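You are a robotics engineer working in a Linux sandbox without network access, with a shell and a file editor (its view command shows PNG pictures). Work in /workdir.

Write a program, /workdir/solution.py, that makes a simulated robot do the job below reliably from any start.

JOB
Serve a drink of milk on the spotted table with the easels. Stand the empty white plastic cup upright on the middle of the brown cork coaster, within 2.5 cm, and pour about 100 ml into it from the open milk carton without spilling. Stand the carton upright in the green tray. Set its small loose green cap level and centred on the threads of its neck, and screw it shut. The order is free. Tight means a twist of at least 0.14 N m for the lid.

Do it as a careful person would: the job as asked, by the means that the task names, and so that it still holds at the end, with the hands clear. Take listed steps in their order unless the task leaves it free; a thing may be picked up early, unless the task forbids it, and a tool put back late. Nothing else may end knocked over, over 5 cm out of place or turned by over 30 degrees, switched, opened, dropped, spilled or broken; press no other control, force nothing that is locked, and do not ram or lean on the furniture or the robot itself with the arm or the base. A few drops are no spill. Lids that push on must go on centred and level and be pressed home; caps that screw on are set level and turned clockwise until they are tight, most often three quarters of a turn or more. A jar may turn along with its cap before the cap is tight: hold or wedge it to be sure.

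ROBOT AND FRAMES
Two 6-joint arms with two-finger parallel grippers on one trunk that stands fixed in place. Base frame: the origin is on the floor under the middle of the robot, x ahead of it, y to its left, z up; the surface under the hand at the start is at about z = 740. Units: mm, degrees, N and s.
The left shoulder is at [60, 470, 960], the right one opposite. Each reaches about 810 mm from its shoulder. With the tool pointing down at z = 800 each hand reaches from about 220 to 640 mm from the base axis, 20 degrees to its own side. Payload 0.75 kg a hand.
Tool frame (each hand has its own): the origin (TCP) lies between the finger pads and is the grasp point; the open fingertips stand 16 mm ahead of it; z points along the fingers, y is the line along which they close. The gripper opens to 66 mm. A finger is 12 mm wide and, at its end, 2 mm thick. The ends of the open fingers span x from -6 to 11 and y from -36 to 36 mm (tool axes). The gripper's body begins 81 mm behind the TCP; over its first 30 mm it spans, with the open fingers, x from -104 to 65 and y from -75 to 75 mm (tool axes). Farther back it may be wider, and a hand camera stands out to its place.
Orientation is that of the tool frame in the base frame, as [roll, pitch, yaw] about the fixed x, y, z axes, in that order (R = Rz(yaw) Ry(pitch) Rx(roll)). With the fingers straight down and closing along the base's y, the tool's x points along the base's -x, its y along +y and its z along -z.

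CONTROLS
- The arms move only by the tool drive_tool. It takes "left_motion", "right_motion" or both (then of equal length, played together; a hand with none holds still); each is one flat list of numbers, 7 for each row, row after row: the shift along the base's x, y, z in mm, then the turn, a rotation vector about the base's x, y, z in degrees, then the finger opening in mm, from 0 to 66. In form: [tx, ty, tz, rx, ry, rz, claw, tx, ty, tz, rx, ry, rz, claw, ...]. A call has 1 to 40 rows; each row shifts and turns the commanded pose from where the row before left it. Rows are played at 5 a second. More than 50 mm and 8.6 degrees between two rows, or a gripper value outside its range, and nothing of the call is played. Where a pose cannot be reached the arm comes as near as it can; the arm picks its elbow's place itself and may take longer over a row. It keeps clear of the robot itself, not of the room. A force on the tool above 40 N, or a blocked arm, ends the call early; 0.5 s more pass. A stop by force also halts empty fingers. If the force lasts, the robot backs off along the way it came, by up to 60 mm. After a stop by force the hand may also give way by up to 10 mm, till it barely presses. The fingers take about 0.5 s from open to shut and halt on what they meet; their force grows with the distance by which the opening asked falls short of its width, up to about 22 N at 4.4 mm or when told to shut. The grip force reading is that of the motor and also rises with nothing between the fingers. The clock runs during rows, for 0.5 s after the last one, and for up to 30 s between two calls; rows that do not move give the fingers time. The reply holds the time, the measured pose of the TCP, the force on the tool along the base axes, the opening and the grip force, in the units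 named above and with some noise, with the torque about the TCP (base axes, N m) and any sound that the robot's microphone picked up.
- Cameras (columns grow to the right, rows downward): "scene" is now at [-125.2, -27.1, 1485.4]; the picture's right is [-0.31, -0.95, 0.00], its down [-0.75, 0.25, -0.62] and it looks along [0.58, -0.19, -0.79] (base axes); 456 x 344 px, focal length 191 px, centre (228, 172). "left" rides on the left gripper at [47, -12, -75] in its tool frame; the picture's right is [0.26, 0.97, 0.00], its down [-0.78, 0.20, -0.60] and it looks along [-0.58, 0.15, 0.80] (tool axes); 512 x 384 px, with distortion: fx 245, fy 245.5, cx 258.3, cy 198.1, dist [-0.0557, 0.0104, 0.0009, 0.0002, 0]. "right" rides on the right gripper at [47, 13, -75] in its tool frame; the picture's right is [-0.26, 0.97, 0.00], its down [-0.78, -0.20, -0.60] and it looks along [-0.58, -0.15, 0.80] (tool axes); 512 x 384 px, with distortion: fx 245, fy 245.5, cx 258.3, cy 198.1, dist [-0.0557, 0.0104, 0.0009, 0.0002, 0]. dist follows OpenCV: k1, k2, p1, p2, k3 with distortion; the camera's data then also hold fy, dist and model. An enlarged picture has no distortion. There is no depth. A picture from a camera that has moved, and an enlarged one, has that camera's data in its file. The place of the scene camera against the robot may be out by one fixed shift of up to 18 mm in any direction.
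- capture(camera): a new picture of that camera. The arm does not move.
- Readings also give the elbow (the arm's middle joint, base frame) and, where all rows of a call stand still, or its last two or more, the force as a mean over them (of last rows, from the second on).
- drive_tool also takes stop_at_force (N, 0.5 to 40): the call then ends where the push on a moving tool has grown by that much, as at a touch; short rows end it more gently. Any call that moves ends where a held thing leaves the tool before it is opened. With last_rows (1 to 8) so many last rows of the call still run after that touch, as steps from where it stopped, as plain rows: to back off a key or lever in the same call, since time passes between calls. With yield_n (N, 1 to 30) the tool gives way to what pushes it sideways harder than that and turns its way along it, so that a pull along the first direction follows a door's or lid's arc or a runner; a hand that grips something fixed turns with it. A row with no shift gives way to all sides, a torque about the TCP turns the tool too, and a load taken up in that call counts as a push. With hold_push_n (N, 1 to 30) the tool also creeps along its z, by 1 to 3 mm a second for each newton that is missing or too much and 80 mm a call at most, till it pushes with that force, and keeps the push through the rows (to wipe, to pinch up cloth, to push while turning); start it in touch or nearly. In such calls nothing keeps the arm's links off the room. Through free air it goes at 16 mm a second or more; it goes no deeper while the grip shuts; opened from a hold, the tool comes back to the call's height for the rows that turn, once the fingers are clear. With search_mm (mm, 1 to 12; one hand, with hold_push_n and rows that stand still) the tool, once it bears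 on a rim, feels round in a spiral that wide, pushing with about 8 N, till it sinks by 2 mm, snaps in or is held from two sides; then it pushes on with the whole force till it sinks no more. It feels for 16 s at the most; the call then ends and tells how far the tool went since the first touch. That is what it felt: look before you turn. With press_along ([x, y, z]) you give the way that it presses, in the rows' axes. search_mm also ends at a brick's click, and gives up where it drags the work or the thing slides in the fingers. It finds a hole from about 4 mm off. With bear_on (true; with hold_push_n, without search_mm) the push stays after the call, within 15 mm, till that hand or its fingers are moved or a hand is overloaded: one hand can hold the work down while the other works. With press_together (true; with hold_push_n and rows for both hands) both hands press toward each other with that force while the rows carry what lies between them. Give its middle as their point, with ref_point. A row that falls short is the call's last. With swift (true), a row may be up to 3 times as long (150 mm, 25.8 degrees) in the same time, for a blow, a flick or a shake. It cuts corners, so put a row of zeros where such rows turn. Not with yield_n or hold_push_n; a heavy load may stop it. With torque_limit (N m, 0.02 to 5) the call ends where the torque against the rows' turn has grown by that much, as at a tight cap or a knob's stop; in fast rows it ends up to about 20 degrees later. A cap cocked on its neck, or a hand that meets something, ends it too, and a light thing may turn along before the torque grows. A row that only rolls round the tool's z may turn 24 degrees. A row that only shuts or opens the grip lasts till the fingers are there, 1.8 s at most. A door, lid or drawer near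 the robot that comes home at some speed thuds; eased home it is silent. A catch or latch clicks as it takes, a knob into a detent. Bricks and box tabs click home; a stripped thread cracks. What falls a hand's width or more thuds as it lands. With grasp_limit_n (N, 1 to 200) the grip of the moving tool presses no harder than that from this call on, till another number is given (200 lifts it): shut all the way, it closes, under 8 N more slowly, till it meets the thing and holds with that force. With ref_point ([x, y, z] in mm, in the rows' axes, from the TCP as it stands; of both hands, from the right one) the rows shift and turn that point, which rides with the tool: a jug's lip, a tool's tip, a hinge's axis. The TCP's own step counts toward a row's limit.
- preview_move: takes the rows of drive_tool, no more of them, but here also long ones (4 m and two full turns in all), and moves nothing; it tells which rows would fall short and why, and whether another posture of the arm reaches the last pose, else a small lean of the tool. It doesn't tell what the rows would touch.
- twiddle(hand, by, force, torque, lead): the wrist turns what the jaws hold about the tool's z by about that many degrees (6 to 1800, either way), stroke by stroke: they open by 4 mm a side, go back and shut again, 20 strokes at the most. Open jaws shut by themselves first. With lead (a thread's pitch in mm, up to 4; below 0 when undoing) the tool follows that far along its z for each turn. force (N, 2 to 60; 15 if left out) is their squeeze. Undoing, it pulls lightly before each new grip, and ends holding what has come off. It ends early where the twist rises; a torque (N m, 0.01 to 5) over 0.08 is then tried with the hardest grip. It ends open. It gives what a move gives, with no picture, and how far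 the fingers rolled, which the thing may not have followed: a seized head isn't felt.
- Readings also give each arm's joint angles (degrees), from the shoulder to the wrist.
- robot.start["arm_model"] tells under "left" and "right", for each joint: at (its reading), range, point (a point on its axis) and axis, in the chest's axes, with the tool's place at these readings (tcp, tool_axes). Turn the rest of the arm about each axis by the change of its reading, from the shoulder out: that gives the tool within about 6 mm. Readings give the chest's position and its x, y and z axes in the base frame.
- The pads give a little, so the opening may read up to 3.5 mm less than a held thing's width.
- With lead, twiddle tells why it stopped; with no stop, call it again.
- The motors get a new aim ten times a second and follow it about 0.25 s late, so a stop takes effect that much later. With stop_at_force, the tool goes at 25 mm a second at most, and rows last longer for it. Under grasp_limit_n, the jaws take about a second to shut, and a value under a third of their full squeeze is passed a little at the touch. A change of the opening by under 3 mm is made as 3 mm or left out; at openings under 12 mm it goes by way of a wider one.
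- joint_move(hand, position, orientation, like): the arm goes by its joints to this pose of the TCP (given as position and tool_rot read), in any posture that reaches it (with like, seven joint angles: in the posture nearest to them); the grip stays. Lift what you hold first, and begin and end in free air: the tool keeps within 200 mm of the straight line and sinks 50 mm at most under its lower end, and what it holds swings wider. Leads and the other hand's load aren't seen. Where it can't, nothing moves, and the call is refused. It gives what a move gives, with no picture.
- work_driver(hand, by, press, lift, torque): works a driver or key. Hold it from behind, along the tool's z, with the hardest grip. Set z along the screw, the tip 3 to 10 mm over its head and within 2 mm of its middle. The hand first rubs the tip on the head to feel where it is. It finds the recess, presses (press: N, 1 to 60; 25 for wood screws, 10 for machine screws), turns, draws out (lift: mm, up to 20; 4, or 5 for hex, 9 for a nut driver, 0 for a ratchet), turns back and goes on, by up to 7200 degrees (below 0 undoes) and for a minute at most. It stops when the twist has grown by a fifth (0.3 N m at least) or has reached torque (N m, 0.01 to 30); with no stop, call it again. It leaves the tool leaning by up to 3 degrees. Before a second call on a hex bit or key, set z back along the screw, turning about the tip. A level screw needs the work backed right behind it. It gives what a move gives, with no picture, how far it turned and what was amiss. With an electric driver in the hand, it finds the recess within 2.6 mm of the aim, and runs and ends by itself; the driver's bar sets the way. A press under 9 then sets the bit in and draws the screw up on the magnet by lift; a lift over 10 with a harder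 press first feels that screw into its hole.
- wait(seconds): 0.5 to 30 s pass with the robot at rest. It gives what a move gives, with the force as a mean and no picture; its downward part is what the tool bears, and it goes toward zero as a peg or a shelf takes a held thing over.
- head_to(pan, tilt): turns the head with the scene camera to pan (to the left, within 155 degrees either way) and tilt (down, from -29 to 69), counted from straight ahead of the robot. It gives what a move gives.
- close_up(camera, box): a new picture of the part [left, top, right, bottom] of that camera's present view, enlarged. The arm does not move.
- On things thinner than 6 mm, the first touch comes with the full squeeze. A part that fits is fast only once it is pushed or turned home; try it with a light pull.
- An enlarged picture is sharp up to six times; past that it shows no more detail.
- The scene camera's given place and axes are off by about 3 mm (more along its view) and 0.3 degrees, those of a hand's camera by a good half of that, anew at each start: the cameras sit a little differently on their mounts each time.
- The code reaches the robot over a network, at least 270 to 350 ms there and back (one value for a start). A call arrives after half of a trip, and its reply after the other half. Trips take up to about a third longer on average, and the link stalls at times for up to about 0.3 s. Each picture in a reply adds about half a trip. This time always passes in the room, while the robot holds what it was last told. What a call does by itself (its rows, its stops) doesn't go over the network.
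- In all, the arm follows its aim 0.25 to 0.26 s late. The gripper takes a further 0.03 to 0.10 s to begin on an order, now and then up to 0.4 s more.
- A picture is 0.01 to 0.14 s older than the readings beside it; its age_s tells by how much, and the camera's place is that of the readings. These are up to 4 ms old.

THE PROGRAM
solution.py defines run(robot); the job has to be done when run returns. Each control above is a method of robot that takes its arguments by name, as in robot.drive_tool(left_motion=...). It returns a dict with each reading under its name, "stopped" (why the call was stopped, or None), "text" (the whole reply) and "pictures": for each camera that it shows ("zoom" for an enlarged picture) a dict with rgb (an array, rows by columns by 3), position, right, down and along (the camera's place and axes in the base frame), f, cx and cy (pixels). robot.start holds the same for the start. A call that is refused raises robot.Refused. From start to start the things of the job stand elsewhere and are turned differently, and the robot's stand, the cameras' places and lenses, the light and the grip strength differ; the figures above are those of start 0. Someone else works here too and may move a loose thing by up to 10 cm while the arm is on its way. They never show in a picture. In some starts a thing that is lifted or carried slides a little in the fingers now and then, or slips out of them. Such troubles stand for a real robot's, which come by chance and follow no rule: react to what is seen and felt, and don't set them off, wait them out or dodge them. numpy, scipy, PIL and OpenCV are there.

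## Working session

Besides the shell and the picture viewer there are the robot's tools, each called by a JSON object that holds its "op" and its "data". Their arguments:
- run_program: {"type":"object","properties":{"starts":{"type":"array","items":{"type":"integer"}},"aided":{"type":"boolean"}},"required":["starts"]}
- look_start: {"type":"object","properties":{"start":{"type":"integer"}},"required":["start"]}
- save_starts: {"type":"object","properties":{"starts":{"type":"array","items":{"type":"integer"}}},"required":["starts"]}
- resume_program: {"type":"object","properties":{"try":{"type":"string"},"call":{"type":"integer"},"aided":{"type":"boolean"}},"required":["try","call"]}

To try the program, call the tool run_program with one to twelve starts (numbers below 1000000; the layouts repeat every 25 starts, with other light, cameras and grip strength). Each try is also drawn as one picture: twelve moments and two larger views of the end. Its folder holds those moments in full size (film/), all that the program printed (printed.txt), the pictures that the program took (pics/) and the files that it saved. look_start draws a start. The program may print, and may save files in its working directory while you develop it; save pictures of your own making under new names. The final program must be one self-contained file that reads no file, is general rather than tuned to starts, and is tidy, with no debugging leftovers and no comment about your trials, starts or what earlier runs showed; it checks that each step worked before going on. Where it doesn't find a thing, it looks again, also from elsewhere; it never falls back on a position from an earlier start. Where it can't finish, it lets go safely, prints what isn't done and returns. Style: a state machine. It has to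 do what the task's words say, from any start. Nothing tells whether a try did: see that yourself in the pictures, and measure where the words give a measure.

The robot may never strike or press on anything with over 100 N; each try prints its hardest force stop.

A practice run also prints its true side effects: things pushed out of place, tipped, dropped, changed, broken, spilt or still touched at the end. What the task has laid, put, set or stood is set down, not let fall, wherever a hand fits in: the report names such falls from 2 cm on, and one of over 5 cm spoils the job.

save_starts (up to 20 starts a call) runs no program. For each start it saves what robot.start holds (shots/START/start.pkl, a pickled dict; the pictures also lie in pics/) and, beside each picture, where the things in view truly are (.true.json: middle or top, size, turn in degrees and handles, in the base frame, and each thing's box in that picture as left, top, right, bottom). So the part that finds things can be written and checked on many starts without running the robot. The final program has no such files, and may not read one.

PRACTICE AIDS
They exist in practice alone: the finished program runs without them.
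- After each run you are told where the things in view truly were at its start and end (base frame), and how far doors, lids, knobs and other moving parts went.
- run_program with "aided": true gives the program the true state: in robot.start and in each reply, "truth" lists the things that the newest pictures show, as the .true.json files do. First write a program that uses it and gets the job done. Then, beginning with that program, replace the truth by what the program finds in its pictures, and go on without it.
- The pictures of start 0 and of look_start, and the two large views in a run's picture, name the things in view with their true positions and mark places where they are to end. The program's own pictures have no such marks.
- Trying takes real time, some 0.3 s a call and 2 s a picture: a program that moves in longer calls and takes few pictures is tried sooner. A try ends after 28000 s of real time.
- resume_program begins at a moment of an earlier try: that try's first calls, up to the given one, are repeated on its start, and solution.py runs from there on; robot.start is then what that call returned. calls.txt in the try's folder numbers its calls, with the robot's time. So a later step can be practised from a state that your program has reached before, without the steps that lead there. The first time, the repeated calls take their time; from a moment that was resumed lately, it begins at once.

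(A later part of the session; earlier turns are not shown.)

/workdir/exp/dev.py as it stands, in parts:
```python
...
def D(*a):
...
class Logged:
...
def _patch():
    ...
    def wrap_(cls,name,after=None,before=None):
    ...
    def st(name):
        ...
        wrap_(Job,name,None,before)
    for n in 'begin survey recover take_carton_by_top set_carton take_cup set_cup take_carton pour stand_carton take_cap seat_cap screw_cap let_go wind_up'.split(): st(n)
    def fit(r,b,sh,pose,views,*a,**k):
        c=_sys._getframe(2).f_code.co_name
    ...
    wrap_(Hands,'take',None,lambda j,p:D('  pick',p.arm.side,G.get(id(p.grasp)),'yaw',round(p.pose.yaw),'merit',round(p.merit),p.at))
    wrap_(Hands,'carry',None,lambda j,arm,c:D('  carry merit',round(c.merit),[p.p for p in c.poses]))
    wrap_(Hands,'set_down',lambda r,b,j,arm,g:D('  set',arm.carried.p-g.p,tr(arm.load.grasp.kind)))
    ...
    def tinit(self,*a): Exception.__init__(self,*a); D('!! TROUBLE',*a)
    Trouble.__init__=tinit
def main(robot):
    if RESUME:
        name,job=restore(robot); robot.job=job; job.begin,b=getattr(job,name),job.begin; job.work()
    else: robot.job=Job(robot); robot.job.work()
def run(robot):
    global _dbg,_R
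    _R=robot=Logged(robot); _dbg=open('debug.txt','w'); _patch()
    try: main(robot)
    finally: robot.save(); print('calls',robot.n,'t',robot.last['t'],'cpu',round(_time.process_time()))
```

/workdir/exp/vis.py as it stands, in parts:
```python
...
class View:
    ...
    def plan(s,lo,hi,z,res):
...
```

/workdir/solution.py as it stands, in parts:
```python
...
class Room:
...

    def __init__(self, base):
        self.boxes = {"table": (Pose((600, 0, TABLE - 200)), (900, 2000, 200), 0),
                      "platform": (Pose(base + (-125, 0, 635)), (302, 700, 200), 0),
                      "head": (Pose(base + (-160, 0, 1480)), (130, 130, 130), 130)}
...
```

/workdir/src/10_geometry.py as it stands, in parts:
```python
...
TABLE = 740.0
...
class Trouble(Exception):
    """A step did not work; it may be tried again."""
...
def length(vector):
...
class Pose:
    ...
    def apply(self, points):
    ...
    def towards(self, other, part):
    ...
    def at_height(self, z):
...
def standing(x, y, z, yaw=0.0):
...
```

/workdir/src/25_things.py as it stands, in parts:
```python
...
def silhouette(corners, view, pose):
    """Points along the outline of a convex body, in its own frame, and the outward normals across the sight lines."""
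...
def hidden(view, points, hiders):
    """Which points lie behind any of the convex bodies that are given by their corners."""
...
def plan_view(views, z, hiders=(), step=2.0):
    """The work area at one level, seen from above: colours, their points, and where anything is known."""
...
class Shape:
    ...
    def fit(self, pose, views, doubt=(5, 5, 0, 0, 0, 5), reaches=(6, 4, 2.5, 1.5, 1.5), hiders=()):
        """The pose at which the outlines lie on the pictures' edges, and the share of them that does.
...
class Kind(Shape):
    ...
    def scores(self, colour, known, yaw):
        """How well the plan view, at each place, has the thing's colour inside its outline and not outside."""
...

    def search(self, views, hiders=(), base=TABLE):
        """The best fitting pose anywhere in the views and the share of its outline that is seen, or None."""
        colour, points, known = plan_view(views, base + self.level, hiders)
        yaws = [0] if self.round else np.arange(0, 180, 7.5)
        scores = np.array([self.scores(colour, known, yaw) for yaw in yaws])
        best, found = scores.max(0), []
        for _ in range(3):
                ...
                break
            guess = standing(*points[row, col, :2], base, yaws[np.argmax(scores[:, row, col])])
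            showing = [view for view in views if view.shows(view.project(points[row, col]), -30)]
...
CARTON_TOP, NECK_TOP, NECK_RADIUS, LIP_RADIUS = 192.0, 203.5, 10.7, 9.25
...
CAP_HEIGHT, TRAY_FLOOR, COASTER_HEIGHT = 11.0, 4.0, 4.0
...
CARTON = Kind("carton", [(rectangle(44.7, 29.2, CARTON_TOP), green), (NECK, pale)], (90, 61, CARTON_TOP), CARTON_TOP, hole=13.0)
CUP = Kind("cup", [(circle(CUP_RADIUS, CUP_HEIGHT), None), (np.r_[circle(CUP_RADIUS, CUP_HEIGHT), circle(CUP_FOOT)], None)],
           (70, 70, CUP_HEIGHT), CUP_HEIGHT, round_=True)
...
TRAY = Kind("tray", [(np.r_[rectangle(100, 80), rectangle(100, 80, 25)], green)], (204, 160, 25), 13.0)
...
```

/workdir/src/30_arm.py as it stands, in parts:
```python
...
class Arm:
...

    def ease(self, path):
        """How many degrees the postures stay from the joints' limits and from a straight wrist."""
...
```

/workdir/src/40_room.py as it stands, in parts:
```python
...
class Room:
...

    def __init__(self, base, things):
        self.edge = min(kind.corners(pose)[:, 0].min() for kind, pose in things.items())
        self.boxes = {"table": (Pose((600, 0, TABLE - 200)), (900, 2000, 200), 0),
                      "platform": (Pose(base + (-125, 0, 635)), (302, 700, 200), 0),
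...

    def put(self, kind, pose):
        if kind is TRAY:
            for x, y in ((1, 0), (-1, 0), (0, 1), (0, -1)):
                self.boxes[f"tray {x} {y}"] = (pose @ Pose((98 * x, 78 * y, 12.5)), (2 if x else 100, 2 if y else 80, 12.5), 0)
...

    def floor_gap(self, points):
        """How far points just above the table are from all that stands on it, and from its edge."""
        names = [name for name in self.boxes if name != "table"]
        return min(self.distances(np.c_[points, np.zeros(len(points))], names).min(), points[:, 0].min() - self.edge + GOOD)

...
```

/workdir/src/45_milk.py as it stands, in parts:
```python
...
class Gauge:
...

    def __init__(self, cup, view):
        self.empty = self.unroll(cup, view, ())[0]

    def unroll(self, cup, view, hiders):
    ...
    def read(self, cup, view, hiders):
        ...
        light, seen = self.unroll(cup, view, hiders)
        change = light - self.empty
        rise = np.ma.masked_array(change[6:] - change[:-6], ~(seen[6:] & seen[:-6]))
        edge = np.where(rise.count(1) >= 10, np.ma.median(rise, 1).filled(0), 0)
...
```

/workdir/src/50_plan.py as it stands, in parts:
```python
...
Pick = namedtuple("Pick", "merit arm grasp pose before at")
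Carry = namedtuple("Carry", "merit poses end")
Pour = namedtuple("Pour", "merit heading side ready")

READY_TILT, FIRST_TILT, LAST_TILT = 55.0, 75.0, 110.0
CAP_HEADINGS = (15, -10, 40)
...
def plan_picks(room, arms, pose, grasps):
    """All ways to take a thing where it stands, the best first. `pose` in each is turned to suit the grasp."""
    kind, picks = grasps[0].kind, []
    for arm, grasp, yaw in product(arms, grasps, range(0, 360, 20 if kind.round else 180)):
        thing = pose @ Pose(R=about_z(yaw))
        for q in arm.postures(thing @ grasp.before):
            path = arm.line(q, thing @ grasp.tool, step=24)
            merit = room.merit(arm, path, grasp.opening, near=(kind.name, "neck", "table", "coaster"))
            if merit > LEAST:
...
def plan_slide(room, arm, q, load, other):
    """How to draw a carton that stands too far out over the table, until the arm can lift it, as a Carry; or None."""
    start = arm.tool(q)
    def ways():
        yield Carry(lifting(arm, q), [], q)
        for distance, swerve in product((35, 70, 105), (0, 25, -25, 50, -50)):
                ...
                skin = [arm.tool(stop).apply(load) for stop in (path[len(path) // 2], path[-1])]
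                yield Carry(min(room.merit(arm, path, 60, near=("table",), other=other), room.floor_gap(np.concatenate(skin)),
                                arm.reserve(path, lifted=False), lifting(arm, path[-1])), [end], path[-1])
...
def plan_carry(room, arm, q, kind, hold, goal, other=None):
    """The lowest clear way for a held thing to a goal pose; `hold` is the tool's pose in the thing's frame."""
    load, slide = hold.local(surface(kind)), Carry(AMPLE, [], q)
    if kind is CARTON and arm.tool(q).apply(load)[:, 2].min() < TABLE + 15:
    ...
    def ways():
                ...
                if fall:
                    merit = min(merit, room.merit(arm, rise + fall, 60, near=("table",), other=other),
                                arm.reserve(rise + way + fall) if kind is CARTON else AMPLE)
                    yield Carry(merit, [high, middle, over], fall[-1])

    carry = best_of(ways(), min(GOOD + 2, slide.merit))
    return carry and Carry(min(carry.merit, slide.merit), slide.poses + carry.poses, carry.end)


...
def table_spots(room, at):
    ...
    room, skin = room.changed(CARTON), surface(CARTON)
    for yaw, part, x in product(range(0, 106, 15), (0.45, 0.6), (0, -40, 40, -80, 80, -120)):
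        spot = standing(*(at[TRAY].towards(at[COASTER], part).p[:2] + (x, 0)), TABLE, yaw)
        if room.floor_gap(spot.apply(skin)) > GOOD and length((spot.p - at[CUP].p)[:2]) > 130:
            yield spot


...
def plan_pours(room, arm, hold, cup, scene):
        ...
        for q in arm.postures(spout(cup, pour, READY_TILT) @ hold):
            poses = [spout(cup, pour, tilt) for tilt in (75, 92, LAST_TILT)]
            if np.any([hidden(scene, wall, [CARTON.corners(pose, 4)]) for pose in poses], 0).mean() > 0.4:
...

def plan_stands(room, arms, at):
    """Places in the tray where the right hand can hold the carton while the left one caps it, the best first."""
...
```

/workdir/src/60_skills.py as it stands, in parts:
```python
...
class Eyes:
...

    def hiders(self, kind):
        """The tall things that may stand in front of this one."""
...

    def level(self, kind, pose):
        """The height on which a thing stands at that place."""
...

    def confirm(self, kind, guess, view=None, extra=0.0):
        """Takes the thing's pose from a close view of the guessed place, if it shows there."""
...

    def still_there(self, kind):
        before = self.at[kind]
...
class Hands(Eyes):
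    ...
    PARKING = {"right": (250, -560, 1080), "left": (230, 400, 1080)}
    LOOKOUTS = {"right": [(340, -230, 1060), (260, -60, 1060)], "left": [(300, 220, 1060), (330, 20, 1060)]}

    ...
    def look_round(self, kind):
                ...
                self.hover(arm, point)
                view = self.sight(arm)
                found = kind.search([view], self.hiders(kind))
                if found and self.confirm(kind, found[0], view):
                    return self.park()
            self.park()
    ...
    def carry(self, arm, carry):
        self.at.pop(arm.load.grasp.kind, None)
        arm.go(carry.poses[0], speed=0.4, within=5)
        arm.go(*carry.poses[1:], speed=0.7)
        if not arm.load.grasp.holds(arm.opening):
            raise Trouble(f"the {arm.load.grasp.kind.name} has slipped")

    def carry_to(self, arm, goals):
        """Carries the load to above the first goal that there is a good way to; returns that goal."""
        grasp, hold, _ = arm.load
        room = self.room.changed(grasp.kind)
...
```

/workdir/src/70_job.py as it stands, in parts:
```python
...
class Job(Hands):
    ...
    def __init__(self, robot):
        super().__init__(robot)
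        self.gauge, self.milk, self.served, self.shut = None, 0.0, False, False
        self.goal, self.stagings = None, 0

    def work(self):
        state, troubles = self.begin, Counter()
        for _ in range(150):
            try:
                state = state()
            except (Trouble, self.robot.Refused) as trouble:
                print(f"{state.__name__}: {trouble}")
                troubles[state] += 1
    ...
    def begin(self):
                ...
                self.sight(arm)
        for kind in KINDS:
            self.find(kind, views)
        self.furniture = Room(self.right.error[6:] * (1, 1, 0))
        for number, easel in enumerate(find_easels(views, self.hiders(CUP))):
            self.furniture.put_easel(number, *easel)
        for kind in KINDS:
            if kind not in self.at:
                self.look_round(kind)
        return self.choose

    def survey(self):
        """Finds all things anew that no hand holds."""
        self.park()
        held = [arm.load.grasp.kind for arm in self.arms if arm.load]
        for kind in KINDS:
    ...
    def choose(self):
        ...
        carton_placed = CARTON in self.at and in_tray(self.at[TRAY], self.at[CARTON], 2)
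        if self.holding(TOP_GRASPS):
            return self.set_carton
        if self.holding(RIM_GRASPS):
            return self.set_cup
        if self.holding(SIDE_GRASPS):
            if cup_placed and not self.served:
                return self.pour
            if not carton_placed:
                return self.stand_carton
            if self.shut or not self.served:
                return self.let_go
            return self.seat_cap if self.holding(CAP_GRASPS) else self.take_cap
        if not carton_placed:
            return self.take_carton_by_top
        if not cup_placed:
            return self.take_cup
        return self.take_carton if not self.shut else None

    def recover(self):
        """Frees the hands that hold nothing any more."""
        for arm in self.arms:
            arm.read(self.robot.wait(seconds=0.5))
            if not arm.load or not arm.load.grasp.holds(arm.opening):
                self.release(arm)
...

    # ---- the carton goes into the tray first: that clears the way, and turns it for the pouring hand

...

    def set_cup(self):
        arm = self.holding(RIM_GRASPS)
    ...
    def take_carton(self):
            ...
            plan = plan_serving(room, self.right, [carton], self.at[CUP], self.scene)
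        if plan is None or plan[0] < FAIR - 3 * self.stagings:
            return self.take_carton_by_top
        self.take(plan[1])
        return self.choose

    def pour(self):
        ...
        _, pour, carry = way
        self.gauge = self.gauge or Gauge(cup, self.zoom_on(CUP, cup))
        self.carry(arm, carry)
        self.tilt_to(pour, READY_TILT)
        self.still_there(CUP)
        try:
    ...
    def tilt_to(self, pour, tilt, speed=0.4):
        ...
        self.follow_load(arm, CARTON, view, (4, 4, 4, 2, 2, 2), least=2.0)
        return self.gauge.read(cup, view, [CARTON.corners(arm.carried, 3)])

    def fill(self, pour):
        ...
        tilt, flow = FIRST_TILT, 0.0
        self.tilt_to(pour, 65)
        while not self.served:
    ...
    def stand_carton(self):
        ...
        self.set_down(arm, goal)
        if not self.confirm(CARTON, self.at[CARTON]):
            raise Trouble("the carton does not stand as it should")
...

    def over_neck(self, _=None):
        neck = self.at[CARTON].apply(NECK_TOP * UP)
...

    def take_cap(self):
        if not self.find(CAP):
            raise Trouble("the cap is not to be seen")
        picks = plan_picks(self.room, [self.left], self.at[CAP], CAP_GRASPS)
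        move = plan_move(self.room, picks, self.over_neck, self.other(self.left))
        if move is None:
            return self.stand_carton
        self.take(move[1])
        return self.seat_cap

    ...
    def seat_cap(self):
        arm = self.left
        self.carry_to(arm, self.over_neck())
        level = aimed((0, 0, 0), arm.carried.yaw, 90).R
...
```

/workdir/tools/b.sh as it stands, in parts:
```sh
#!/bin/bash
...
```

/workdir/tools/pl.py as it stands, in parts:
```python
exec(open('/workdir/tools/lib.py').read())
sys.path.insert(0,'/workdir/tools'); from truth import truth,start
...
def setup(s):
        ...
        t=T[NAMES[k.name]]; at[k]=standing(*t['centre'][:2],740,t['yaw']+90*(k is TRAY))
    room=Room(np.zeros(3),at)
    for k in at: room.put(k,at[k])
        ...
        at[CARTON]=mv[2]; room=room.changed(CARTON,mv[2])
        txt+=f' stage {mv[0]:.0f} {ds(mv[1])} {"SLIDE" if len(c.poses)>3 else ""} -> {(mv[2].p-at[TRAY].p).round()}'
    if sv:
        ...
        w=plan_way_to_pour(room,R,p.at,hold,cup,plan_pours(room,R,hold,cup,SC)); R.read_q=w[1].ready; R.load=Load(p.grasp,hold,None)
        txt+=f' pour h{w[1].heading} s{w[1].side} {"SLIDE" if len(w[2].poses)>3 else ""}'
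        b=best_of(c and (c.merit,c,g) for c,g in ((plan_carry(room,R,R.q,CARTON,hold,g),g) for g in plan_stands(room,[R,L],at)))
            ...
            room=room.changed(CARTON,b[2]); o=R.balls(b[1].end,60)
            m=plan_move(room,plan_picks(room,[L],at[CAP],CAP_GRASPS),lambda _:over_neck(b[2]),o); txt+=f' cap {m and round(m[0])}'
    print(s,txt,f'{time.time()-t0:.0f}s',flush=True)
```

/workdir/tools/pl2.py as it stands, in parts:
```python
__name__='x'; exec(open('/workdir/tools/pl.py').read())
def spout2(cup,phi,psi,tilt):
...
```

```bash
cd /workdir && cat > /tmp/e2.py <<'EOF'
exec(open('/workdir/tools/ed.py').read())
# ---- room
sub(RM,'''    def __init__(self, base, things):
        self.edge = min(kind.corners(pose)[:, 0].min() for kind, pose in things.items())
''','''    def __init__(self, base):
        self.edge = np.inf
''')
sub(RM,'''    def put(self, kind, pose):
''','''    def put(self, kind, pose):
        self.edge = min(self.edge, kind.corners(pose)[:, 0].min())
''')
sub(RM,"points[:, 0].min() - self.edge + GOOD)","points[:, 0].min() - self.edge + GOOD + 20)")
sub(RM,'''    def floor_gap(self, points):''','''    def vacant(self, points):
        """Which points on the table have no furniture on them."""
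        balls = np.c_[points.reshape(-1, 3)[:, :2], np.tile((TABLE + 5, 0), (points.size // 3, 1))]
        return (self.distances(balls, list(self.boxes)).min(0) > 0).reshape(points.shape[:-1])

    def floor_gap(self, points):''')
sub('tools/pl.py',"Room(np.zeros(3),at)","Room(np.zeros(3))")
# ---- things
sub(T,'''    def search(self, views, hiders=(), base=TABLE):
        """The best fitting pose anywhere in the views and the share of its outline that is seen, or None."""
        colour, points, known = plan_view(views, base + self.level, hiders)''','''    def search(self, views, hiders, possible):
        """The best fitting pose at the `possible` places in the views and the share of its outline that is seen, or None."""
        colour, points, known = plan_view(views, TABLE + self.level, hiders)''')
sub(T,"best, found = scores.max(0), []","best, found = scores.max(0) * possible(points), []")
sub(T,"guess = standing(*points[row, col, :2], base, ","guess = standing(*points[row, col, :2], TABLE, ")
# ---- arm
sub(A,'''    def ease(self, path):''','''    def hulls(self):
        """The fingers, the hand's parts and the links as they stand, each as the corners of a convex body."""
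        balls = self.balls(self.q, self.opening)
        corners = balls[:, None, :3] + balls[:, None, 3:] * np.r_[np.eye(3), -np.eye(3)]
        return [part.reshape(-1, 3) for part in np.split(corners, (5, 10, 23, 26, 29, 35))]

    def ease(self, path):''')
# ---- gauge
sub(M,'''    def __init__(self, cup, view):
        self.empty = self.unroll(cup, view, ())[0]
''','''    def __init__(self, cup, view, hiders):
        self.empty, self.seen = self.unroll(cup, view, hiders)
''')
sub(M,"        change = light - self.empty\n","        change, seen = light - self.empty, seen & self.seen\n")
# ---- plan
sub(P,'Carry = namedtuple("Carry", "merit poses end")','Slide = namedtuple("Slide", "merit poses end")\nCarry = namedtuple("Carry", "merit slide poses end")')
sub(P,"until the arm can lift it, as a Carry; or None.","until the arm can lift it; or None.")
sub(P,"yield Carry(lifting(arm, q), [], q)","yield Slide(lifting(arm, q), [], q)")
sub(P,"yield Carry(min(room.merit(arm, path, 60, near","yield Slide(min(room.merit(arm, path, 60, near")
sub(P,"Carry(AMPLE, [], q)","Slide(AMPLE, [], q)")
sub(P,'''                    merit = min(merit, room.merit(arm, rise + fall, 60, near=("table",), other=other),
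                                arm.reserve(rise + way + fall) if kind is CARTON else AMPLE)
                    yield Carry(merit, [high, middle, over], fall[-1])

    carry = best_of(ways(), min(GOOD + 2, slide.merit))
    return carry and Carry(min(carry.merit, slide.merit), slide.poses + carry.poses, carry.end)
''','''                    merit = min(merit, slide.merit, room.merit(arm, rise + fall, 60, near=("table", "coaster"), other=other),
                                arm.reserve(rise + way + fall) if kind is CARTON else AMPLE)
                    yield Carry(merit, slide.poses, [high, middle, over], fall[-1])

    return best_of(ways(), min(GOOD + 2, slide.merit))
''')
sub(P,'''    for yaw, part, x in product(range(0, 106, 15), (0.45, 0.6), (0, -40, 40, -80, 80, -120)):
        spot = standing(*(at[TRAY].towards(at[COASTER], part).p[:2] + (x, 0)), TABLE, yaw)
        if room.floor_gap(spot.apply(skin)) > GOOD and length((spot.p - at[CUP].p)[:2]) > 130:
            yield spot
''','''    across = np.linspace(at[TRAY].p, at[COASTER].p, 21)[8:15, :2]
    for yaw, x in product(range(0, 106, 15), (0, -30, 30, -60, 60, -90, 90, -120)):
        spots = [standing(*(place + (x, 0)), TABLE, yaw) for place in across]
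        spots = [spot for spot in spots if room.floor_gap(spot.apply(skin)) > GOOD - 2 and length((spot.p - at[CUP].p)[:2]) > 130]
        yield from spots[:1] + spots[2:][-1:]
''')
sub(P,"poses = [spout(cup, pour, tilt) for tilt in (75, 92, LAST_TILT)]","poses = [spout(cup, pour, tilt) for tilt in (EMPTY_TILT, 90, LAST_TILT)]")
sub(P,"READY_TILT, FIRST_TILT, LAST_TILT = 55.0, 75.0, 110.0","READY_TILT, EMPTY_TILT, FIRST_TILT, LAST_TILT = 55.0, 67.0, 75.0, 110.0")
sub(P,'near=(kind.name, "neck", "table", "coaster"))','near=(kind.name, "carton" * (pose.p[2] > TABLE + 100), "neck", "table", "coaster"))')
sub(P,'''def plan_stands(''','''def plan_capping(room, arm, at, other):
    """A pick of the cap from which it gets over the neck, as (merit, pick), or None."""
    ways = ((pick, plan_carry(room.changed(CAP), arm, pick.at, CAP, pick.grasp.tool, goal, other))
            for pick in plan_picks(room, [arm], at[CAP], CAP_GRASPS)[:6] for goal in over_neck(at[CARTON]))
    return best_of(carry and (min(pick.merit, carry.merit), pick) for pick, carry in ways)


def plan_stands(''')
sub('tools/pl.py',"m=plan_move(room,plan_picks(room,[L],at[CAP],CAP_GRASPS),lambda _:over_neck(b[2]),o)","at[CARTON]=b[2]; m=plan_capping(room,L,at,o)")
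sub('tools/pl.py','len(c.poses)>3','c.slide'); sub('tools/pl.py','len(w[2].poses)>3','w[2].slide')
# ---- skills
s=open('/workdir/'+S).read()
a=s.index('    def hiders(self, kind):'); b=s.index('    def level(')
s=s[:a]+'''    def hiders(self, kind, arms=True):
        """The tall things that may stand in front of this one, and the arms that hang over it."""
        poses = {**{arm.load.grasp.kind: arm.carried for arm in self.arms if arm.load}, **self.at}
        taller = {CARTON: (), CUP: (CARTON,)}.get(kind, (CARTON, CUP))
        hulls = [hull for arm in self.arms if arms for hull in arm.hulls()]
        return hulls + [tall.corners(poses[tall], 1) for tall in taller if tall in poses]

    def in_sight(self, kind):
        """The share of a thing's outline that nothing hides from the scene camera."""
        outline = self.at[kind].apply(silhouette(kind.parts[0][0], self.scene, self.at[kind])[0])
        return 1 - hidden(self.scene, outline, self.hiders(kind)).mean()

'''+s[b:]
a=s.index('    def confirm('); b=s.index('    def still_there(')
s=s[:a]+'''    def confirm(self, kind, guess, enough, view=None):
        """Takes the thing's pose from a close view of the guessed place, if enough of its outline shows there."""
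        pose = standing(*guess.p[:2], self.level(kind, guess), guess.yaw)
        pose, share = kind.fit(pose, [view or self.zoom_on(kind, pose)], hiders=self.hiders(kind, view is None))
        if share > enough:
            self.at[kind] = pose
        return share > enough

    def search(self, kind, views, by_hand=False):
        """Looks for a thing all over the table or, if it had a place, round that."""
        def possible(points):
            near = length((points - self.at[kind].p)[..., :2]) < 140 if kind in self.at else True
            return near & self.furniture.vacant(points)

        found = kind.search(views, self.hiders(kind, not by_hand), possible)
        return found is not None and self.confirm(kind, found[0], self.SURE[kind], views[0] if by_hand else None)

    def find(self, kind):
        """Looks for a thing where it was, then elsewhere. One that can't be seen there is taken to have stayed."""
        sight = self.in_sight(kind) if kind in self.at else None
        if sight and sight > 0.3 and self.confirm(kind, self.at[kind], (self.SURE[kind] + 0.12) * min(sight / 0.8, 1)):
            return True
        return self.search(kind, self.overview()) or sight is not None and sight < 0.45

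'''+s[b:]
s=s.replace('''[(340, -230, 1060), (260, -60, 1060)], "left": [(300, 220, 1060), (330, 20, 1060)]''','''[(320, -260, 1040), (240, -80, 1020)], "left": [(220, 220, 1040), (260, 80, 1020)]''')
s=s.replace('''                view = self.sight(arm)
                found = kind.search([view], self.hiders(kind))
                if found and self.confirm(kind, found[0], view):
''','''                if self.search(kind, [self.sight(arm)], by_hand=True):
''')
s=s.replace('''        self.at.pop(arm.load.grasp.kind, None)
        arm.go(carry.poses[0], speed=0.4, within=5)
''','''        self.at.pop(arm.load.grasp.kind, None)
        for pose in carry.slide:
            arm.go(pose, speed=0.25, free=False)
        arm.go(carry.poses[0], speed=0.4, within=5)
        if arm.pose.p[2] < carry.poses[0].p[2] - 10:
            arm.strength = min(arm.strength, arm.burden(arm.q)) - 0.3
            arm.relax()
            raise Trouble("the arm does not lift so far out")
''')
open('/workdir/'+S,'w').write(s)
# ---- job
s=open('/workdir/'+J).read()
s=s.replace('''        self.gauge, self.milk, self.served, self.shut = None, 0.0, False, False
        self.goal, self.stagings = None, 0
''','''        self.gauge, self.milk, self.goal = None, 0.0, None
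        self.staged = self.served = self.shut = False
''')
s=s.replace('''        for _ in range(150):''','''        for _ in range(120):''')
s=s.replace('''except (Trouble, self.robot.Refused) as trouble:
                print(f"{state.__name__}''','''except (Trouble, self.robot.Refused, ValueError, LookupError) as trouble:
                print(f"{state.__name__}''')
a=s.index("        for kind in KINDS:\n            self.find(kind, views)"); b=s.index("    def survey(")
s=s[:a]+'''        self.furniture = Room(self.right.error[6:] * (1, 1, 0))
        self.search(CARTON, views)
        for number, easel in enumerate(find_easels(views, self.hiders(CUP, arms=False))):
            self.furniture.put_easel(number, *easel)
        for kind in KINDS[1:]:
            self.search(kind, views)
        for kind in KINDS:
            if kind not in self.at:
                self.look_round(kind)
        return self.choose

'''+s[b:]
a=s.index("        if self.holding(TOP_GRASPS):"); b=s.index("    def recover(")
s=s[:a]+'''        if self.holding(RIM_GRASPS):
            return self.set_cup
        if self.holding(TOP_GRASPS + SIDE_GRASPS):
            if self.goal:
                return self.set_carton
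            if cup_placed and not self.served:
                return self.pour
            if not carton_placed:
                return self.stand_carton
            if self.shut or not self.served:
                return self.let_go
            return self.seat_cap if self.holding(CAP_GRASPS) else self.take_cap
        if not self.served and not self.staged:
            return self.stage_carton
        if not cup_placed:
            return self.take_cup
        if not self.shut:
            return self.take_carton
        return None if carton_placed else self.store_carton

'''+s[b:]
a=s.index("    # ---- the carton goes into the tray first"); b=s.index("    def set_cup(")
s=s[:a]+'''    # ---- moving the carton: that clears the cup's way, and turns the carton for the pouring hand

    def stage_carton(self):
        """Moves the carton if that makes it easier to move the cup and to pour."""
        room, cup = self.room, self.at[COASTER].at_height(TABLE + COASTER_HEIGHT)
        plans = [plan_serving(room, self.right, [self.at[CARTON]], cup, self.scene)]
        if self.off_centre() > 14:
            plans.append(self.plan_cup())
        merit = min(plan[0] if plan else 0 for plan in plans) - 5 * (min(map(self.in_sight, (CUP, COASTER))) < 0.8)
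        move = merit < GOOD and plan_staging(room, self.arms, self.at, cup, self.scene)
        if move and move[0] > merit + 2:
            return self.move_carton(move)
        self.staged = True
        return self.choose if merit > LEAST else self.store_carton

    def store_carton(self):
        move = plan_storing(self.room, self.arms, self.at)
        if move is None:
            raise Trouble("no way to move the carton")
        return self.move_carton(move)

    def move_carton(self, move):
        _, pick, self.goal = move
        self.take(pick)
        return self.set_carton

    def set_carton(self):
        arm, room = self.holding(TOP_GRASPS + SIDE_GRASPS), self.room.changed(CARTON)
        goals = [self.goal, *islice(tray_spots(self.at[TRAY], 360), 0, None, 13)]
        goal = self.carry_to(arm, [goal for goal in goals if room.floor_gap(goal.apply(surface(CARTON))) > 5])
        self.still_there(TRAY)
        self.set_down(arm, goal)
        self.release(arm)
        self.staged = True
        return self.survey

    # ---- the cup

    def cup_goals(self, cup):
        return [standing(*self.at[COASTER].p[:2], TABLE + COASTER_HEIGHT, cup.yaw + swivel) for swivel in (0, -40, 40)]

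    def plan_cup(self):
        return plan_move(self.room, plan_picks(self.room, self.arms, self.at[CUP], RIM_GRASPS), self.cup_goals)

    def take_cup(self):
        move = self.plan_cup()
        if (move is None or move[0] < FAIR) and not in_tray(self.at[TRAY], self.at[CARTON]):
            return self.store_carton
        if move is None:
            raise Trouble("no way to move the cup")
        self.take(move[1])
        return self.set_cup

'''+s[b:]
s=s.replace('''        if plan is None or plan[0] < FAIR - 3 * self.stagings:
            return self.take_carton_by_top
        self.take(plan[1])
''','''        if plan is None:
            return self.stage_carton
        self.goal = None
        self.take(plan[1])
''')
s=s.replace('''        self.gauge = self.gauge or Gauge(cup, self.zoom_on(CUP, cup))
        self.carry(arm, carry)
        self.tilt_to(pour, READY_TILT)
''','''        self.carry(arm, carry)
        self.tilt_to(pour, READY_TILT)
''')
s=s.replace('''        return self.gauge.read(cup, view, [CARTON.corners(arm.carried, 3)])
''','''        hiders = [CARTON.corners(arm.carried, 3), *arm.hulls()]
        if tilt <= EMPTY_TILT and not self.milk:
            self.gauge = Gauge(cup, view, hiders)
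        return self.gauge.read(cup, view, hiders)
''')
s=s.replace("self.tilt_to(pour, 65)","self.tilt_to(pour, EMPTY_TILT)")
s=s.replace("        if not self.confirm(CARTON, self.at[CARTON]):","        if not self.confirm(CARTON, self.at[CARTON], 0.45):")
a=s.index("    def over_neck(self"); b=s.index("    def take_cap(")
s=s[:a]+s[b:]
s=s.replace('''        picks = plan_picks(self.room, [self.left], self.at[CAP], CAP_GRASPS)
        move = plan_move(self.room, picks, self.over_neck, self.other(self.left))
        if move is None:
            return self.stand_carton
        self.take(move[1])
''','''        plan = plan_capping(self.room, self.left, self.at, self.other(self.left))
        if plan is None:
            del self.at[CARTON]
            raise Trouble("the carton stands badly for capping")
        self.take(plan[1])
''')
s=s.replace("self.carry_to(arm, self.over_neck())","self.carry_to(arm, over_neck(self.at[CARTON]))")
open('/workdir/'+J,'w').write(s)
sub(DV,"take_carton_by_top set_carton","stage_carton store_carton set_carton")
sub(DV,"D('  carry merit',round(c.merit),[p.p for p in c.poses])","D('  carry merit',round(c.merit),'SLIDE'*len(c.slide),[p.p for p in c.slide+c.poses],'q',arm.q,'burden',round(arm.burden(arm.q),1))")
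sub(DV,"    Trouble.__init__=tinit\n","""    Trouble.__init__=tinit
    wrap_(Job,'recover',None,None)
    def guard(name):
        f=getattr(Job,name)
        @functools.wraps(f)
        def g(*a,**k):
            try: return f(*a,**k)
            except (ValueError,LookupError): D('!! TROUBLE BUG',_tb.format_exc()); raise
        setattr(Job,name,g)
    for n in STATES+['choose']: guard(n)
    wrap_(Eyes,'in_sight',lambda r,b,j,k:r<0.95 and D('  in_sight',k.name,round(r,2)))
""")
sub(DV,"    for n in 'begin survey","    STATES='begin survey")
sub(DV,"wind_up'.split(): st(n)","wind_up'.split()\n    for n in STATES: st(n)")
EOF
python /tmp/e2.py && tools/b.sh && (python tools/pl.py 0 3 8 12 14 > /tmp/p1.txt 2>&1 & python tools/pl.py 15 16 23 24 > /tmp/p2.txt 2>&1; wait; cat /tmp/p1.txt /tmp/p2.txt)
```

```text
built
```

```bash
cd /workdir && sleep 100; cat /tmp/p1.txt /tmp/p2.txt; ps aux | grep pl.py | head
```

```text
0  [cup (11, 'rR1 y-23 m16 q2=58') serve (14, 'rS1 y52 m14 q2=134')] stage 16 rT1 y52 m25 q2=99  -> [  0. -15.   4.] [cup (18, 'rR4 y-123 m25 q2=69') serve (16, 'rS0 y90 m25 q2=105')] pour h175 s60  stand (18, array([  0., -15.]), 105, 93) cap None 25s
1  [cup (18, 'rR0 y106 m25 q2=66') serve (11, 'rS2 y55 m11 q2=122')] stage 14 rT1 y55 m25 q2=86  -> [ -35. -168.    0.] [cup (18, 'rR0 y126 m25 q2=64') serve (14, 'rS1 y30 m14 q2=116')] pour h70 s30  stand (22, array([-36., -15.]), 90, 81) cap 16 26s
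2  [cup (18, 'rR0 y170 m25 q2=98') serve None] stage 16 rT5 y-14 m20 q2=85  -> [-36. -15.   4.] [cup (18, 'rR0 y170 m25 q2=98') serve (16, 'rS1 y75 m21 q2=107')] pour h175 s60  stand (20, array([ 18., -15.]), 30, 90) cap 19 17s
3  [cup (18, 'rR4 y-25 m25 q2=76') serve None] stage 16 rT0 y135 m25 q2=103  -> [ 18. -15.   4.] [cup (18, 'rR4 y-25 m25 q2=76') serve (16, 'rS1 y90 m21 q2=102')] pour h55 s30  stand (16, array([ 18., -15.]), 90, 102) cap None 11s
4  [cup (18, 'rR0 y77 m25 q2=75') serve (7, 'rS2 y65 m10 q2=107')] stage 18 rT5 y65 m20 q2=85  -> [ -25. -178.    0.] [cup (17, 'rR0 y77 m25 q2=75') serve (18, 'rS1 y30 m18 q2=106')] pour h85 s30  stand (14, array([  0., -15.]), 75, 67) cap 19 18s
5  [cup (18, 'rR4 y-11 m25 q2=98') serve None] stage 19 rT0 y-176 m25 q2=82  -> [  0. -15.   4.] [cup (18, 'rR4 y-51 m25 q2=97') serve (19, 'rS0 y105 m25 q2=103')] pour h190 s30  stand (19, array([ 36., -15.]), 105, 96) cap None 15s
6  [cup (22, 'rR4 y-69 m25 q2=103') serve None] stage 20 rT1 y117 m25 q2=111  -> [-18. -15.   4.] [cup (18, 'rR4 y-69 m25 q2=103') serve (20, 'rS0 y75 m25 q2=114')] pour h250 s-30  stand (20, array([  0., -15.]), 75, 112) cap None 16s
7  [cup (18, 'rR0 y-179 m25 q2=92') serve None] stage 20 rT0 y-144 m25 q2=76  -> [  0. -15.   4.] [cup (18, 'rR4 y-79 m25 q2=103') serve (23, 'rS0 y105 m25 q2=93')] pour h85 s-30  stand (25, array([  0., -15.]), 105, 93) cap None 17s
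8  [cup (25, 'rR0 y85 m25 q2=66') serve None] stage 20 rT1 y46 m25 q2=81  -> [ -28. -130.    0.] [cup (18, 'rR0 y85 m25 q2=66') serve (21, 'rS1 y0 m21 q2=92')] pour h70 s30  stand (19, array([-36., -15.]), 90, 83) cap None 28s
9  [cup (18, 'rR0 y89 m25 q2=56') serve (8, 'rS2 y57 m11 q2=124')] stage 18 rT1 y57 m25 q2=88  -> [ -36. -179.    0.] [cup (18, 'rR0 y89 m25 q2=56') serve (18, 'rS1 y15 m21 q2=105')] pour h70 s30  stand (17, array([-36., -15.]), 90, 70) cap 16 16s
10  [cup (21, 'rR4 y-38 m25 q2=64') serve None] stage 19 rT1 y99 m25 q2=85  -> [  69. -174.    0.] [cup (23, 'rR5 y-18 m23 q2=65') serve (19, 'rS1 y0 m21 q2=91')] pour h70 s30  stand (17, array([ 18., -15.]), 30, 75) cap 19 22s
11  [cup (18, 'rR4 y-28 m25 q2=75') serve None] stage 16 rT0 y-172 m25 q2=95  -> [-36. -15.   4.] [cup (18, 'rR4 y-28 m25 q2=75') serve (16, 'rS0 y75 m25 q2=110')] pour h250 s-30  stand (17, array([-36., -15.]), 90, 102) cap None 10s
12  [cup (16, 'rR2 y71 m16 q2=65') serve (5, 'rS2 y82 m7 q2=70')] stage 12 rS1 y82 m12 q2=73 SLIDE -> [ -47. -167.    0.] [cup (17, 'rR3 y51 m25 q2=63') serve (21, 'rS1 y30 m21 q2=101')] pour h85 s30  stand (12, array([-36., -15.]), 75, 64) cap 19 72s
13  [cup (11, 'rR5 y-108 m14 q2=72') serve None] stage 14 rT6 y107 m14 q2=74  -> [0. 0. 4.] [cup (15, 'rR2 y-28 m25 q2=66') serve (19, 'rS1 y75 m21 q2=109')] pour h190 s90  stand (19, array([18.,  0.]), 45, 107) cap None 34s
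14  [cup (18, 'rR0 y176 m25 q2=91') serve None] stage 15 rT5 y107 m20 q2=118  -> [ 18. -15.   4.] [cup (18, 'rR4 y-44 m25 q2=99') serve (15, 'rS1 y75 m21 q2=106')] pour h220 s30  stand (15, array([ 36., -15.]), 105, 87) cap 8 20s
15  [cup (18, 'rR0 y88 m25 q2=55') serve None] stage 13 lS1 y-38 m17 q2=70 SLIDE -> [ -37. -134.    0.] [cup (18, 'rR0 y88 m25 q2=55') serve (13, 'rS1 y0 m14 q2=68')] pour h70 s30 SLIDE stand (8, array([-36., -15.]), 75, 60) cap None 24s
16  [cup (18, 'rR0 y96 m25 q2=66') serve (7, 'rS2 y23 m11 q2=81')] stage 7 lT6 y23 m14 q2=65 SLIDE -> [  21. -157.    0.] [cup (18, 'rR0 y96 m25 q2=66') serve (7, 'rS2 y15 m8 q2=77')] stage 7 lT6 y15 m14 q2=64 SLIDE -> [  21. -157.    0.] [cup (18, 'rR0 y96 m25 q2=66') serve (7, 'rS2 y15 m8 q2=77')] pour h85 s30 SLIDE stand (14, array([-36., -15.]), 75, 58) cap 5 100s
17  [cup (18, 'rR2 y69 m25 q2=91') serve (11, 'rS2 y11 m11 q2=97')] stage 15 rT4 y11 m20 q2=81  -> [  47. -165.    0.] [cup (18, 'rR2 y69 m25 q2=91') serve (15, 'rS1 y0 m15 q2=90')] pour h85 s30  stand (19, array([ 18., -15.]), 30, 75) cap 19 34s
18  [cup (18, 'rR0 y85 m25 q2=90') serve (11, 'rS2 y18 m11 q2=109')] stage 17 rT5 y18 m20 q2=91  -> [-36. -15.   4.] [cup (18, 'rR0 y85 m25 q2=90') serve (18, 'rS1 y75 m21 q2=107')] pour h190 s60  stand (20, array([ 18., -15.]), 30, 90) cap 19 13s
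19  [cup (18, 'rR4 y-21 m25 q2=65') serve None] stage 15 rT4 y100 m20 q2=101  -> [-36. -15.   4.] [cup (18, 'rR4 y-21 m25 q2=65') serve (15, 'rS1 y75 m21 q2=100')] pour h250 s-30  stand (20, array([ 18., -15.]), 30, 85) cap None 12s
20  [cup (25, 'rR0 y155 m25 q2=74') serve (13, 'rS1 y-40 m13 q2=72')] stage 20 rT0 y140 m25 q2=75  -> [-36. -15.   4.] [cup (18, 'rR0 y95 m25 q2=87') serve (21, 'rS1 y105 m21 q2=101')] pour h55 s30  stand (20, array([18.,  0.]), 30, 100) cap None 13s
21  [cup (20, 'rR4 y-48 m25 q2=90') serve None] stage 18 rT0 y-171 m25 q2=89  -> [-18. -15.   4.] [cup (18, 'rR4 y-28 m25 q2=91') serve (18, 'rS0 y105 m25 q2=97')] pour h190 s30  stand (18, array([  0., -15.]), 105, 93) cap None 12s
22  [cup (15, 'rR4 y-86 m25 q2=89') serve (14, 'rS1 y117 m14 q2=125')] stage 20 rT0 y117 m25 q2=115  -> [-36. -15.   4.] [cup (18, 'rR4 y-86 m25 q2=89') serve (20, 'rS1 y105 m21 q2=101')] pour h55 s30  stand (20, array([18.,  0.]), 30, 100) cap None 13s
23  [cup (18, 'rR5 y-81 m25 q2=69') serve (13, 'rS1 y12 m21 q2=82')] stage 13 rS1 y12 m21 q2=82 SLIDE -> [  18. -170.    0.] [cup (15, 'rR4 y-101 m25 q2=59') serve (16, 'rS1 y0 m16 q2=90')] pour h85 s30  stand (19, array([-36., -15.]), 90, 81) cap 16 56s
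24  [cup (13, 'rR5 y-74 m13 q2=103') serve None] stage 20 rT5 y107 m20 q2=101  -> [ 18. -15.   4.] [cup (17, 'rR2 y-14 m25 q2=94') serve (21, 'rS1 y75 m21 q2=106')] pour h205 s30  stand (25, array([ 36., -15.]), 105, 87) cap 8 20s
agent     5341  0.0  0.0   4320  2656 ?        S    11:38   0:00 grep pl.py
```

```bash
cd /workdir && sed -i '/pyflakes/d' tools/b.sh && (python tools/pl.py 0 3 8 12 14 > /tmp/p1.txt 2>&1 & python tools/pl.py 15 16 23 24 > /tmp/p2.txt 2>&1; wait; cat /tmp/p1.txt /tmp/p2.txt)
```

```text
Traceback (most recent call last):
  File "/workdir/tools/pl.py", line 22, in <module>
    m=cupmove(); sv=plan_serving(room,R,[at[CARTON]],cup,SC)
  File "/workdir/tools/pl.py", line 20, in cupmove
    def cupmove(): return plan_move(room,plan_picks(room,[R,L],at[CUP],RIM_GRASPS),lambda p:[standing(*cup.p,p.yaw+a) for a in (0,-40,40)])
                                         ~~~~~~~~~~^^^^^^^^^^^^^^^^^^^^^^^^^^^^^^^
  File "/workdir/src/50_plan.py", line 65, in plan_picks
    merit = room.merit(arm, path, grasp.opening, near=(kind.name, "carton" * (pose.p[2] > TABLE + 100), "neck", "table", "coaster"))
                                                                  ~~~~~~~~~^~~~~~~~~~~~~~~~~~~~~~~~~~~
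TypeError: can't multiply sequence by non-int of type 'numpy.bool'
Traceback (most recent call last):
  File "/workdir/tools/pl.py", line 22, in <module>
    m=cupmove(); sv=plan_serving(room,R,[at[CARTON]],cup,SC)
  File "/workdir/tools/pl.py", line 20, in cupmove
    def cupmove(): return plan_move(room,plan_picks(room,[R,L],at[CUP],RIM_GRASPS),lambda p:[standing(*cup.p,p.yaw+a) for a in (0,-40,40)])
                                         ~~~~~~~~~~^^^^^^^^^^^^^^^^^^^^^^^^^^^^^^^
  File "/workdir/src/50_plan.py", line 65, in plan_picks
    merit = room.merit(arm, path, grasp.opening, near=(kind.name, "carton" * (pose.p[2] > TABLE + 100), "neck", "table", "coaster"))
                                                                  ~~~~~~~~~^~~~~~~~~~~~~~~~~~~~~~~~~~~
TypeError: can't multiply sequence by non-int of type 'numpy.bool'
```

```bash
cd /workdir && cat > /tmp/e3.py <<'EOF'
exec(open('/workdir/tools/ed.py').read())
sub(P,'''near=(kind.name, "carton" * (pose.p[2] > TABLE + 100), "neck", "table", "coaster"))''','near=near)')
sub(P,'''    kind, picks = grasps[0].kind, []
''','''    kind, picks = grasps[0].kind, []
    near = kind.name, "neck", "coaster", "carton" if pose.p[2] > TABLE + CARTON_TOP else "table"
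''')
EOF
python /tmp/e3.py; (python tools/pl.py 0 3 8 12 14 > /tmp/p1.txt 2>&1 & python tools/pl.py 15 16 23 24 > /tmp/p2.txt 2>&1; wait; cat /tmp/p1.txt /tmp/p2.txt)
```

```text
0  [cup (11, 'rR1 y-23 m16 q2=58') serve (14, 'rS1 y52 m14 q2=134')] stage 16 rT1 y52 m25 q2=99  -> [  0. -15.   4.] [cup (18, 'rR4 y-123 m25 q2=69') serve (16, 'rS0 y90 m25 q2=105')] pour h175 s60  stand (18, array([  0., -15.]), 105, 93) cap 13 25s
3  [cup (18, 'rR4 y-25 m25 q2=76') serve None] stage 16 rT0 y135 m25 q2=103  -> [ 18. -15.   4.] [cup (18, 'rR4 y-25 m25 q2=76') serve (16, 'rS1 y90 m21 q2=102')] pour h55 s30  stand (16, array([ 18., -15.]), 90, 102) cap 10 17s
8  [cup (25, 'rR0 y85 m25 q2=66') serve None] stage 16 rT1 y46 m25 q2=81  -> [ -62. -145.    0.] [cup (18, 'rR0 y85 m25 q2=66') serve (21, 'rS1 y30 m21 q2=120')] pour h190 s60  stand (16, array([-36., -15.]), 90, 83) cap 16 26s
12  [cup (16, 'rR2 y71 m16 q2=65') serve (5, 'rS2 y82 m7 q2=70')] stage 12 rS1 y82 m12 q2=73 SLIDE -> [ -67. -153.    0.] [cup (18, 'rR3 y51 m25 q2=63') serve (20, 'rS1 y30 m20 q2=99')] pour h85 s30  stand (12, array([-36., -15.]), 75, 64) cap 19 71s
14  [cup (18, 'rR0 y176 m25 q2=91') serve None] stage 15 rT5 y107 m20 q2=118  -> [ 18. -15.   4.] [cup (18, 'rR4 y-44 m25 q2=99') serve (15, 'rS1 y75 m21 q2=106')] pour h220 s30  stand (15, array([ 36., -15.]), 105, 87) cap 8 19s
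15  [cup (18, 'rR0 y88 m25 q2=55') serve None] stage 13 lS1 y-38 m17 q2=70 SLIDE -> [ -85. -193.    0.] [cup (18, 'rR0 y88 m25 q2=55') serve (15, 'rS1 y75 m15 q2=110')] pour h70 s30  stand (8, array([-36., -15.]), 75, 60) cap 7 44s
16  [cup (18, 'rR0 y96 m25 q2=66') serve (11, 'rS2 y23 m11 q2=81')] stage 13 lT6 y23 m14 q2=65 SLIDE -> [ -47. -144.    0.] [cup (18, 'rR0 y96 m25 q2=66') serve (13, 'rS1 y30 m13 q2=95')] pour h85 s30  stand (12, array([-36., -15.]), 75, 64) cap 19 59s
23  [cup (18, 'rR5 y-81 m25 q2=69') serve (13, 'rS1 y12 m21 q2=82')] stage 13 rS1 y12 m21 q2=82 SLIDE -> [  12. -142.    0.] [cup (20, 'rR4 y-81 m25 q2=69') serve (20, 'rS1 y15 m20 q2=96')] pour h70 s30  stand (19, array([-36., -15.]), 90, 81) cap 16 51s
24  [cup (13, 'rR5 y-74 m13 q2=103') serve None] stage 15 rT5 y107 m20 q2=101  -> [ 18. -15.   4.] [cup (17, 'rR2 y-14 m25 q2=94') serve (15, 'rS1 y75 m21 q2=106')] pour h235 s-30  stand (16, array([ 36., -15.]), 75, 104) cap 8 21s
```

```bash
cd /workdir && tools/b.sh
```

```text
built
```

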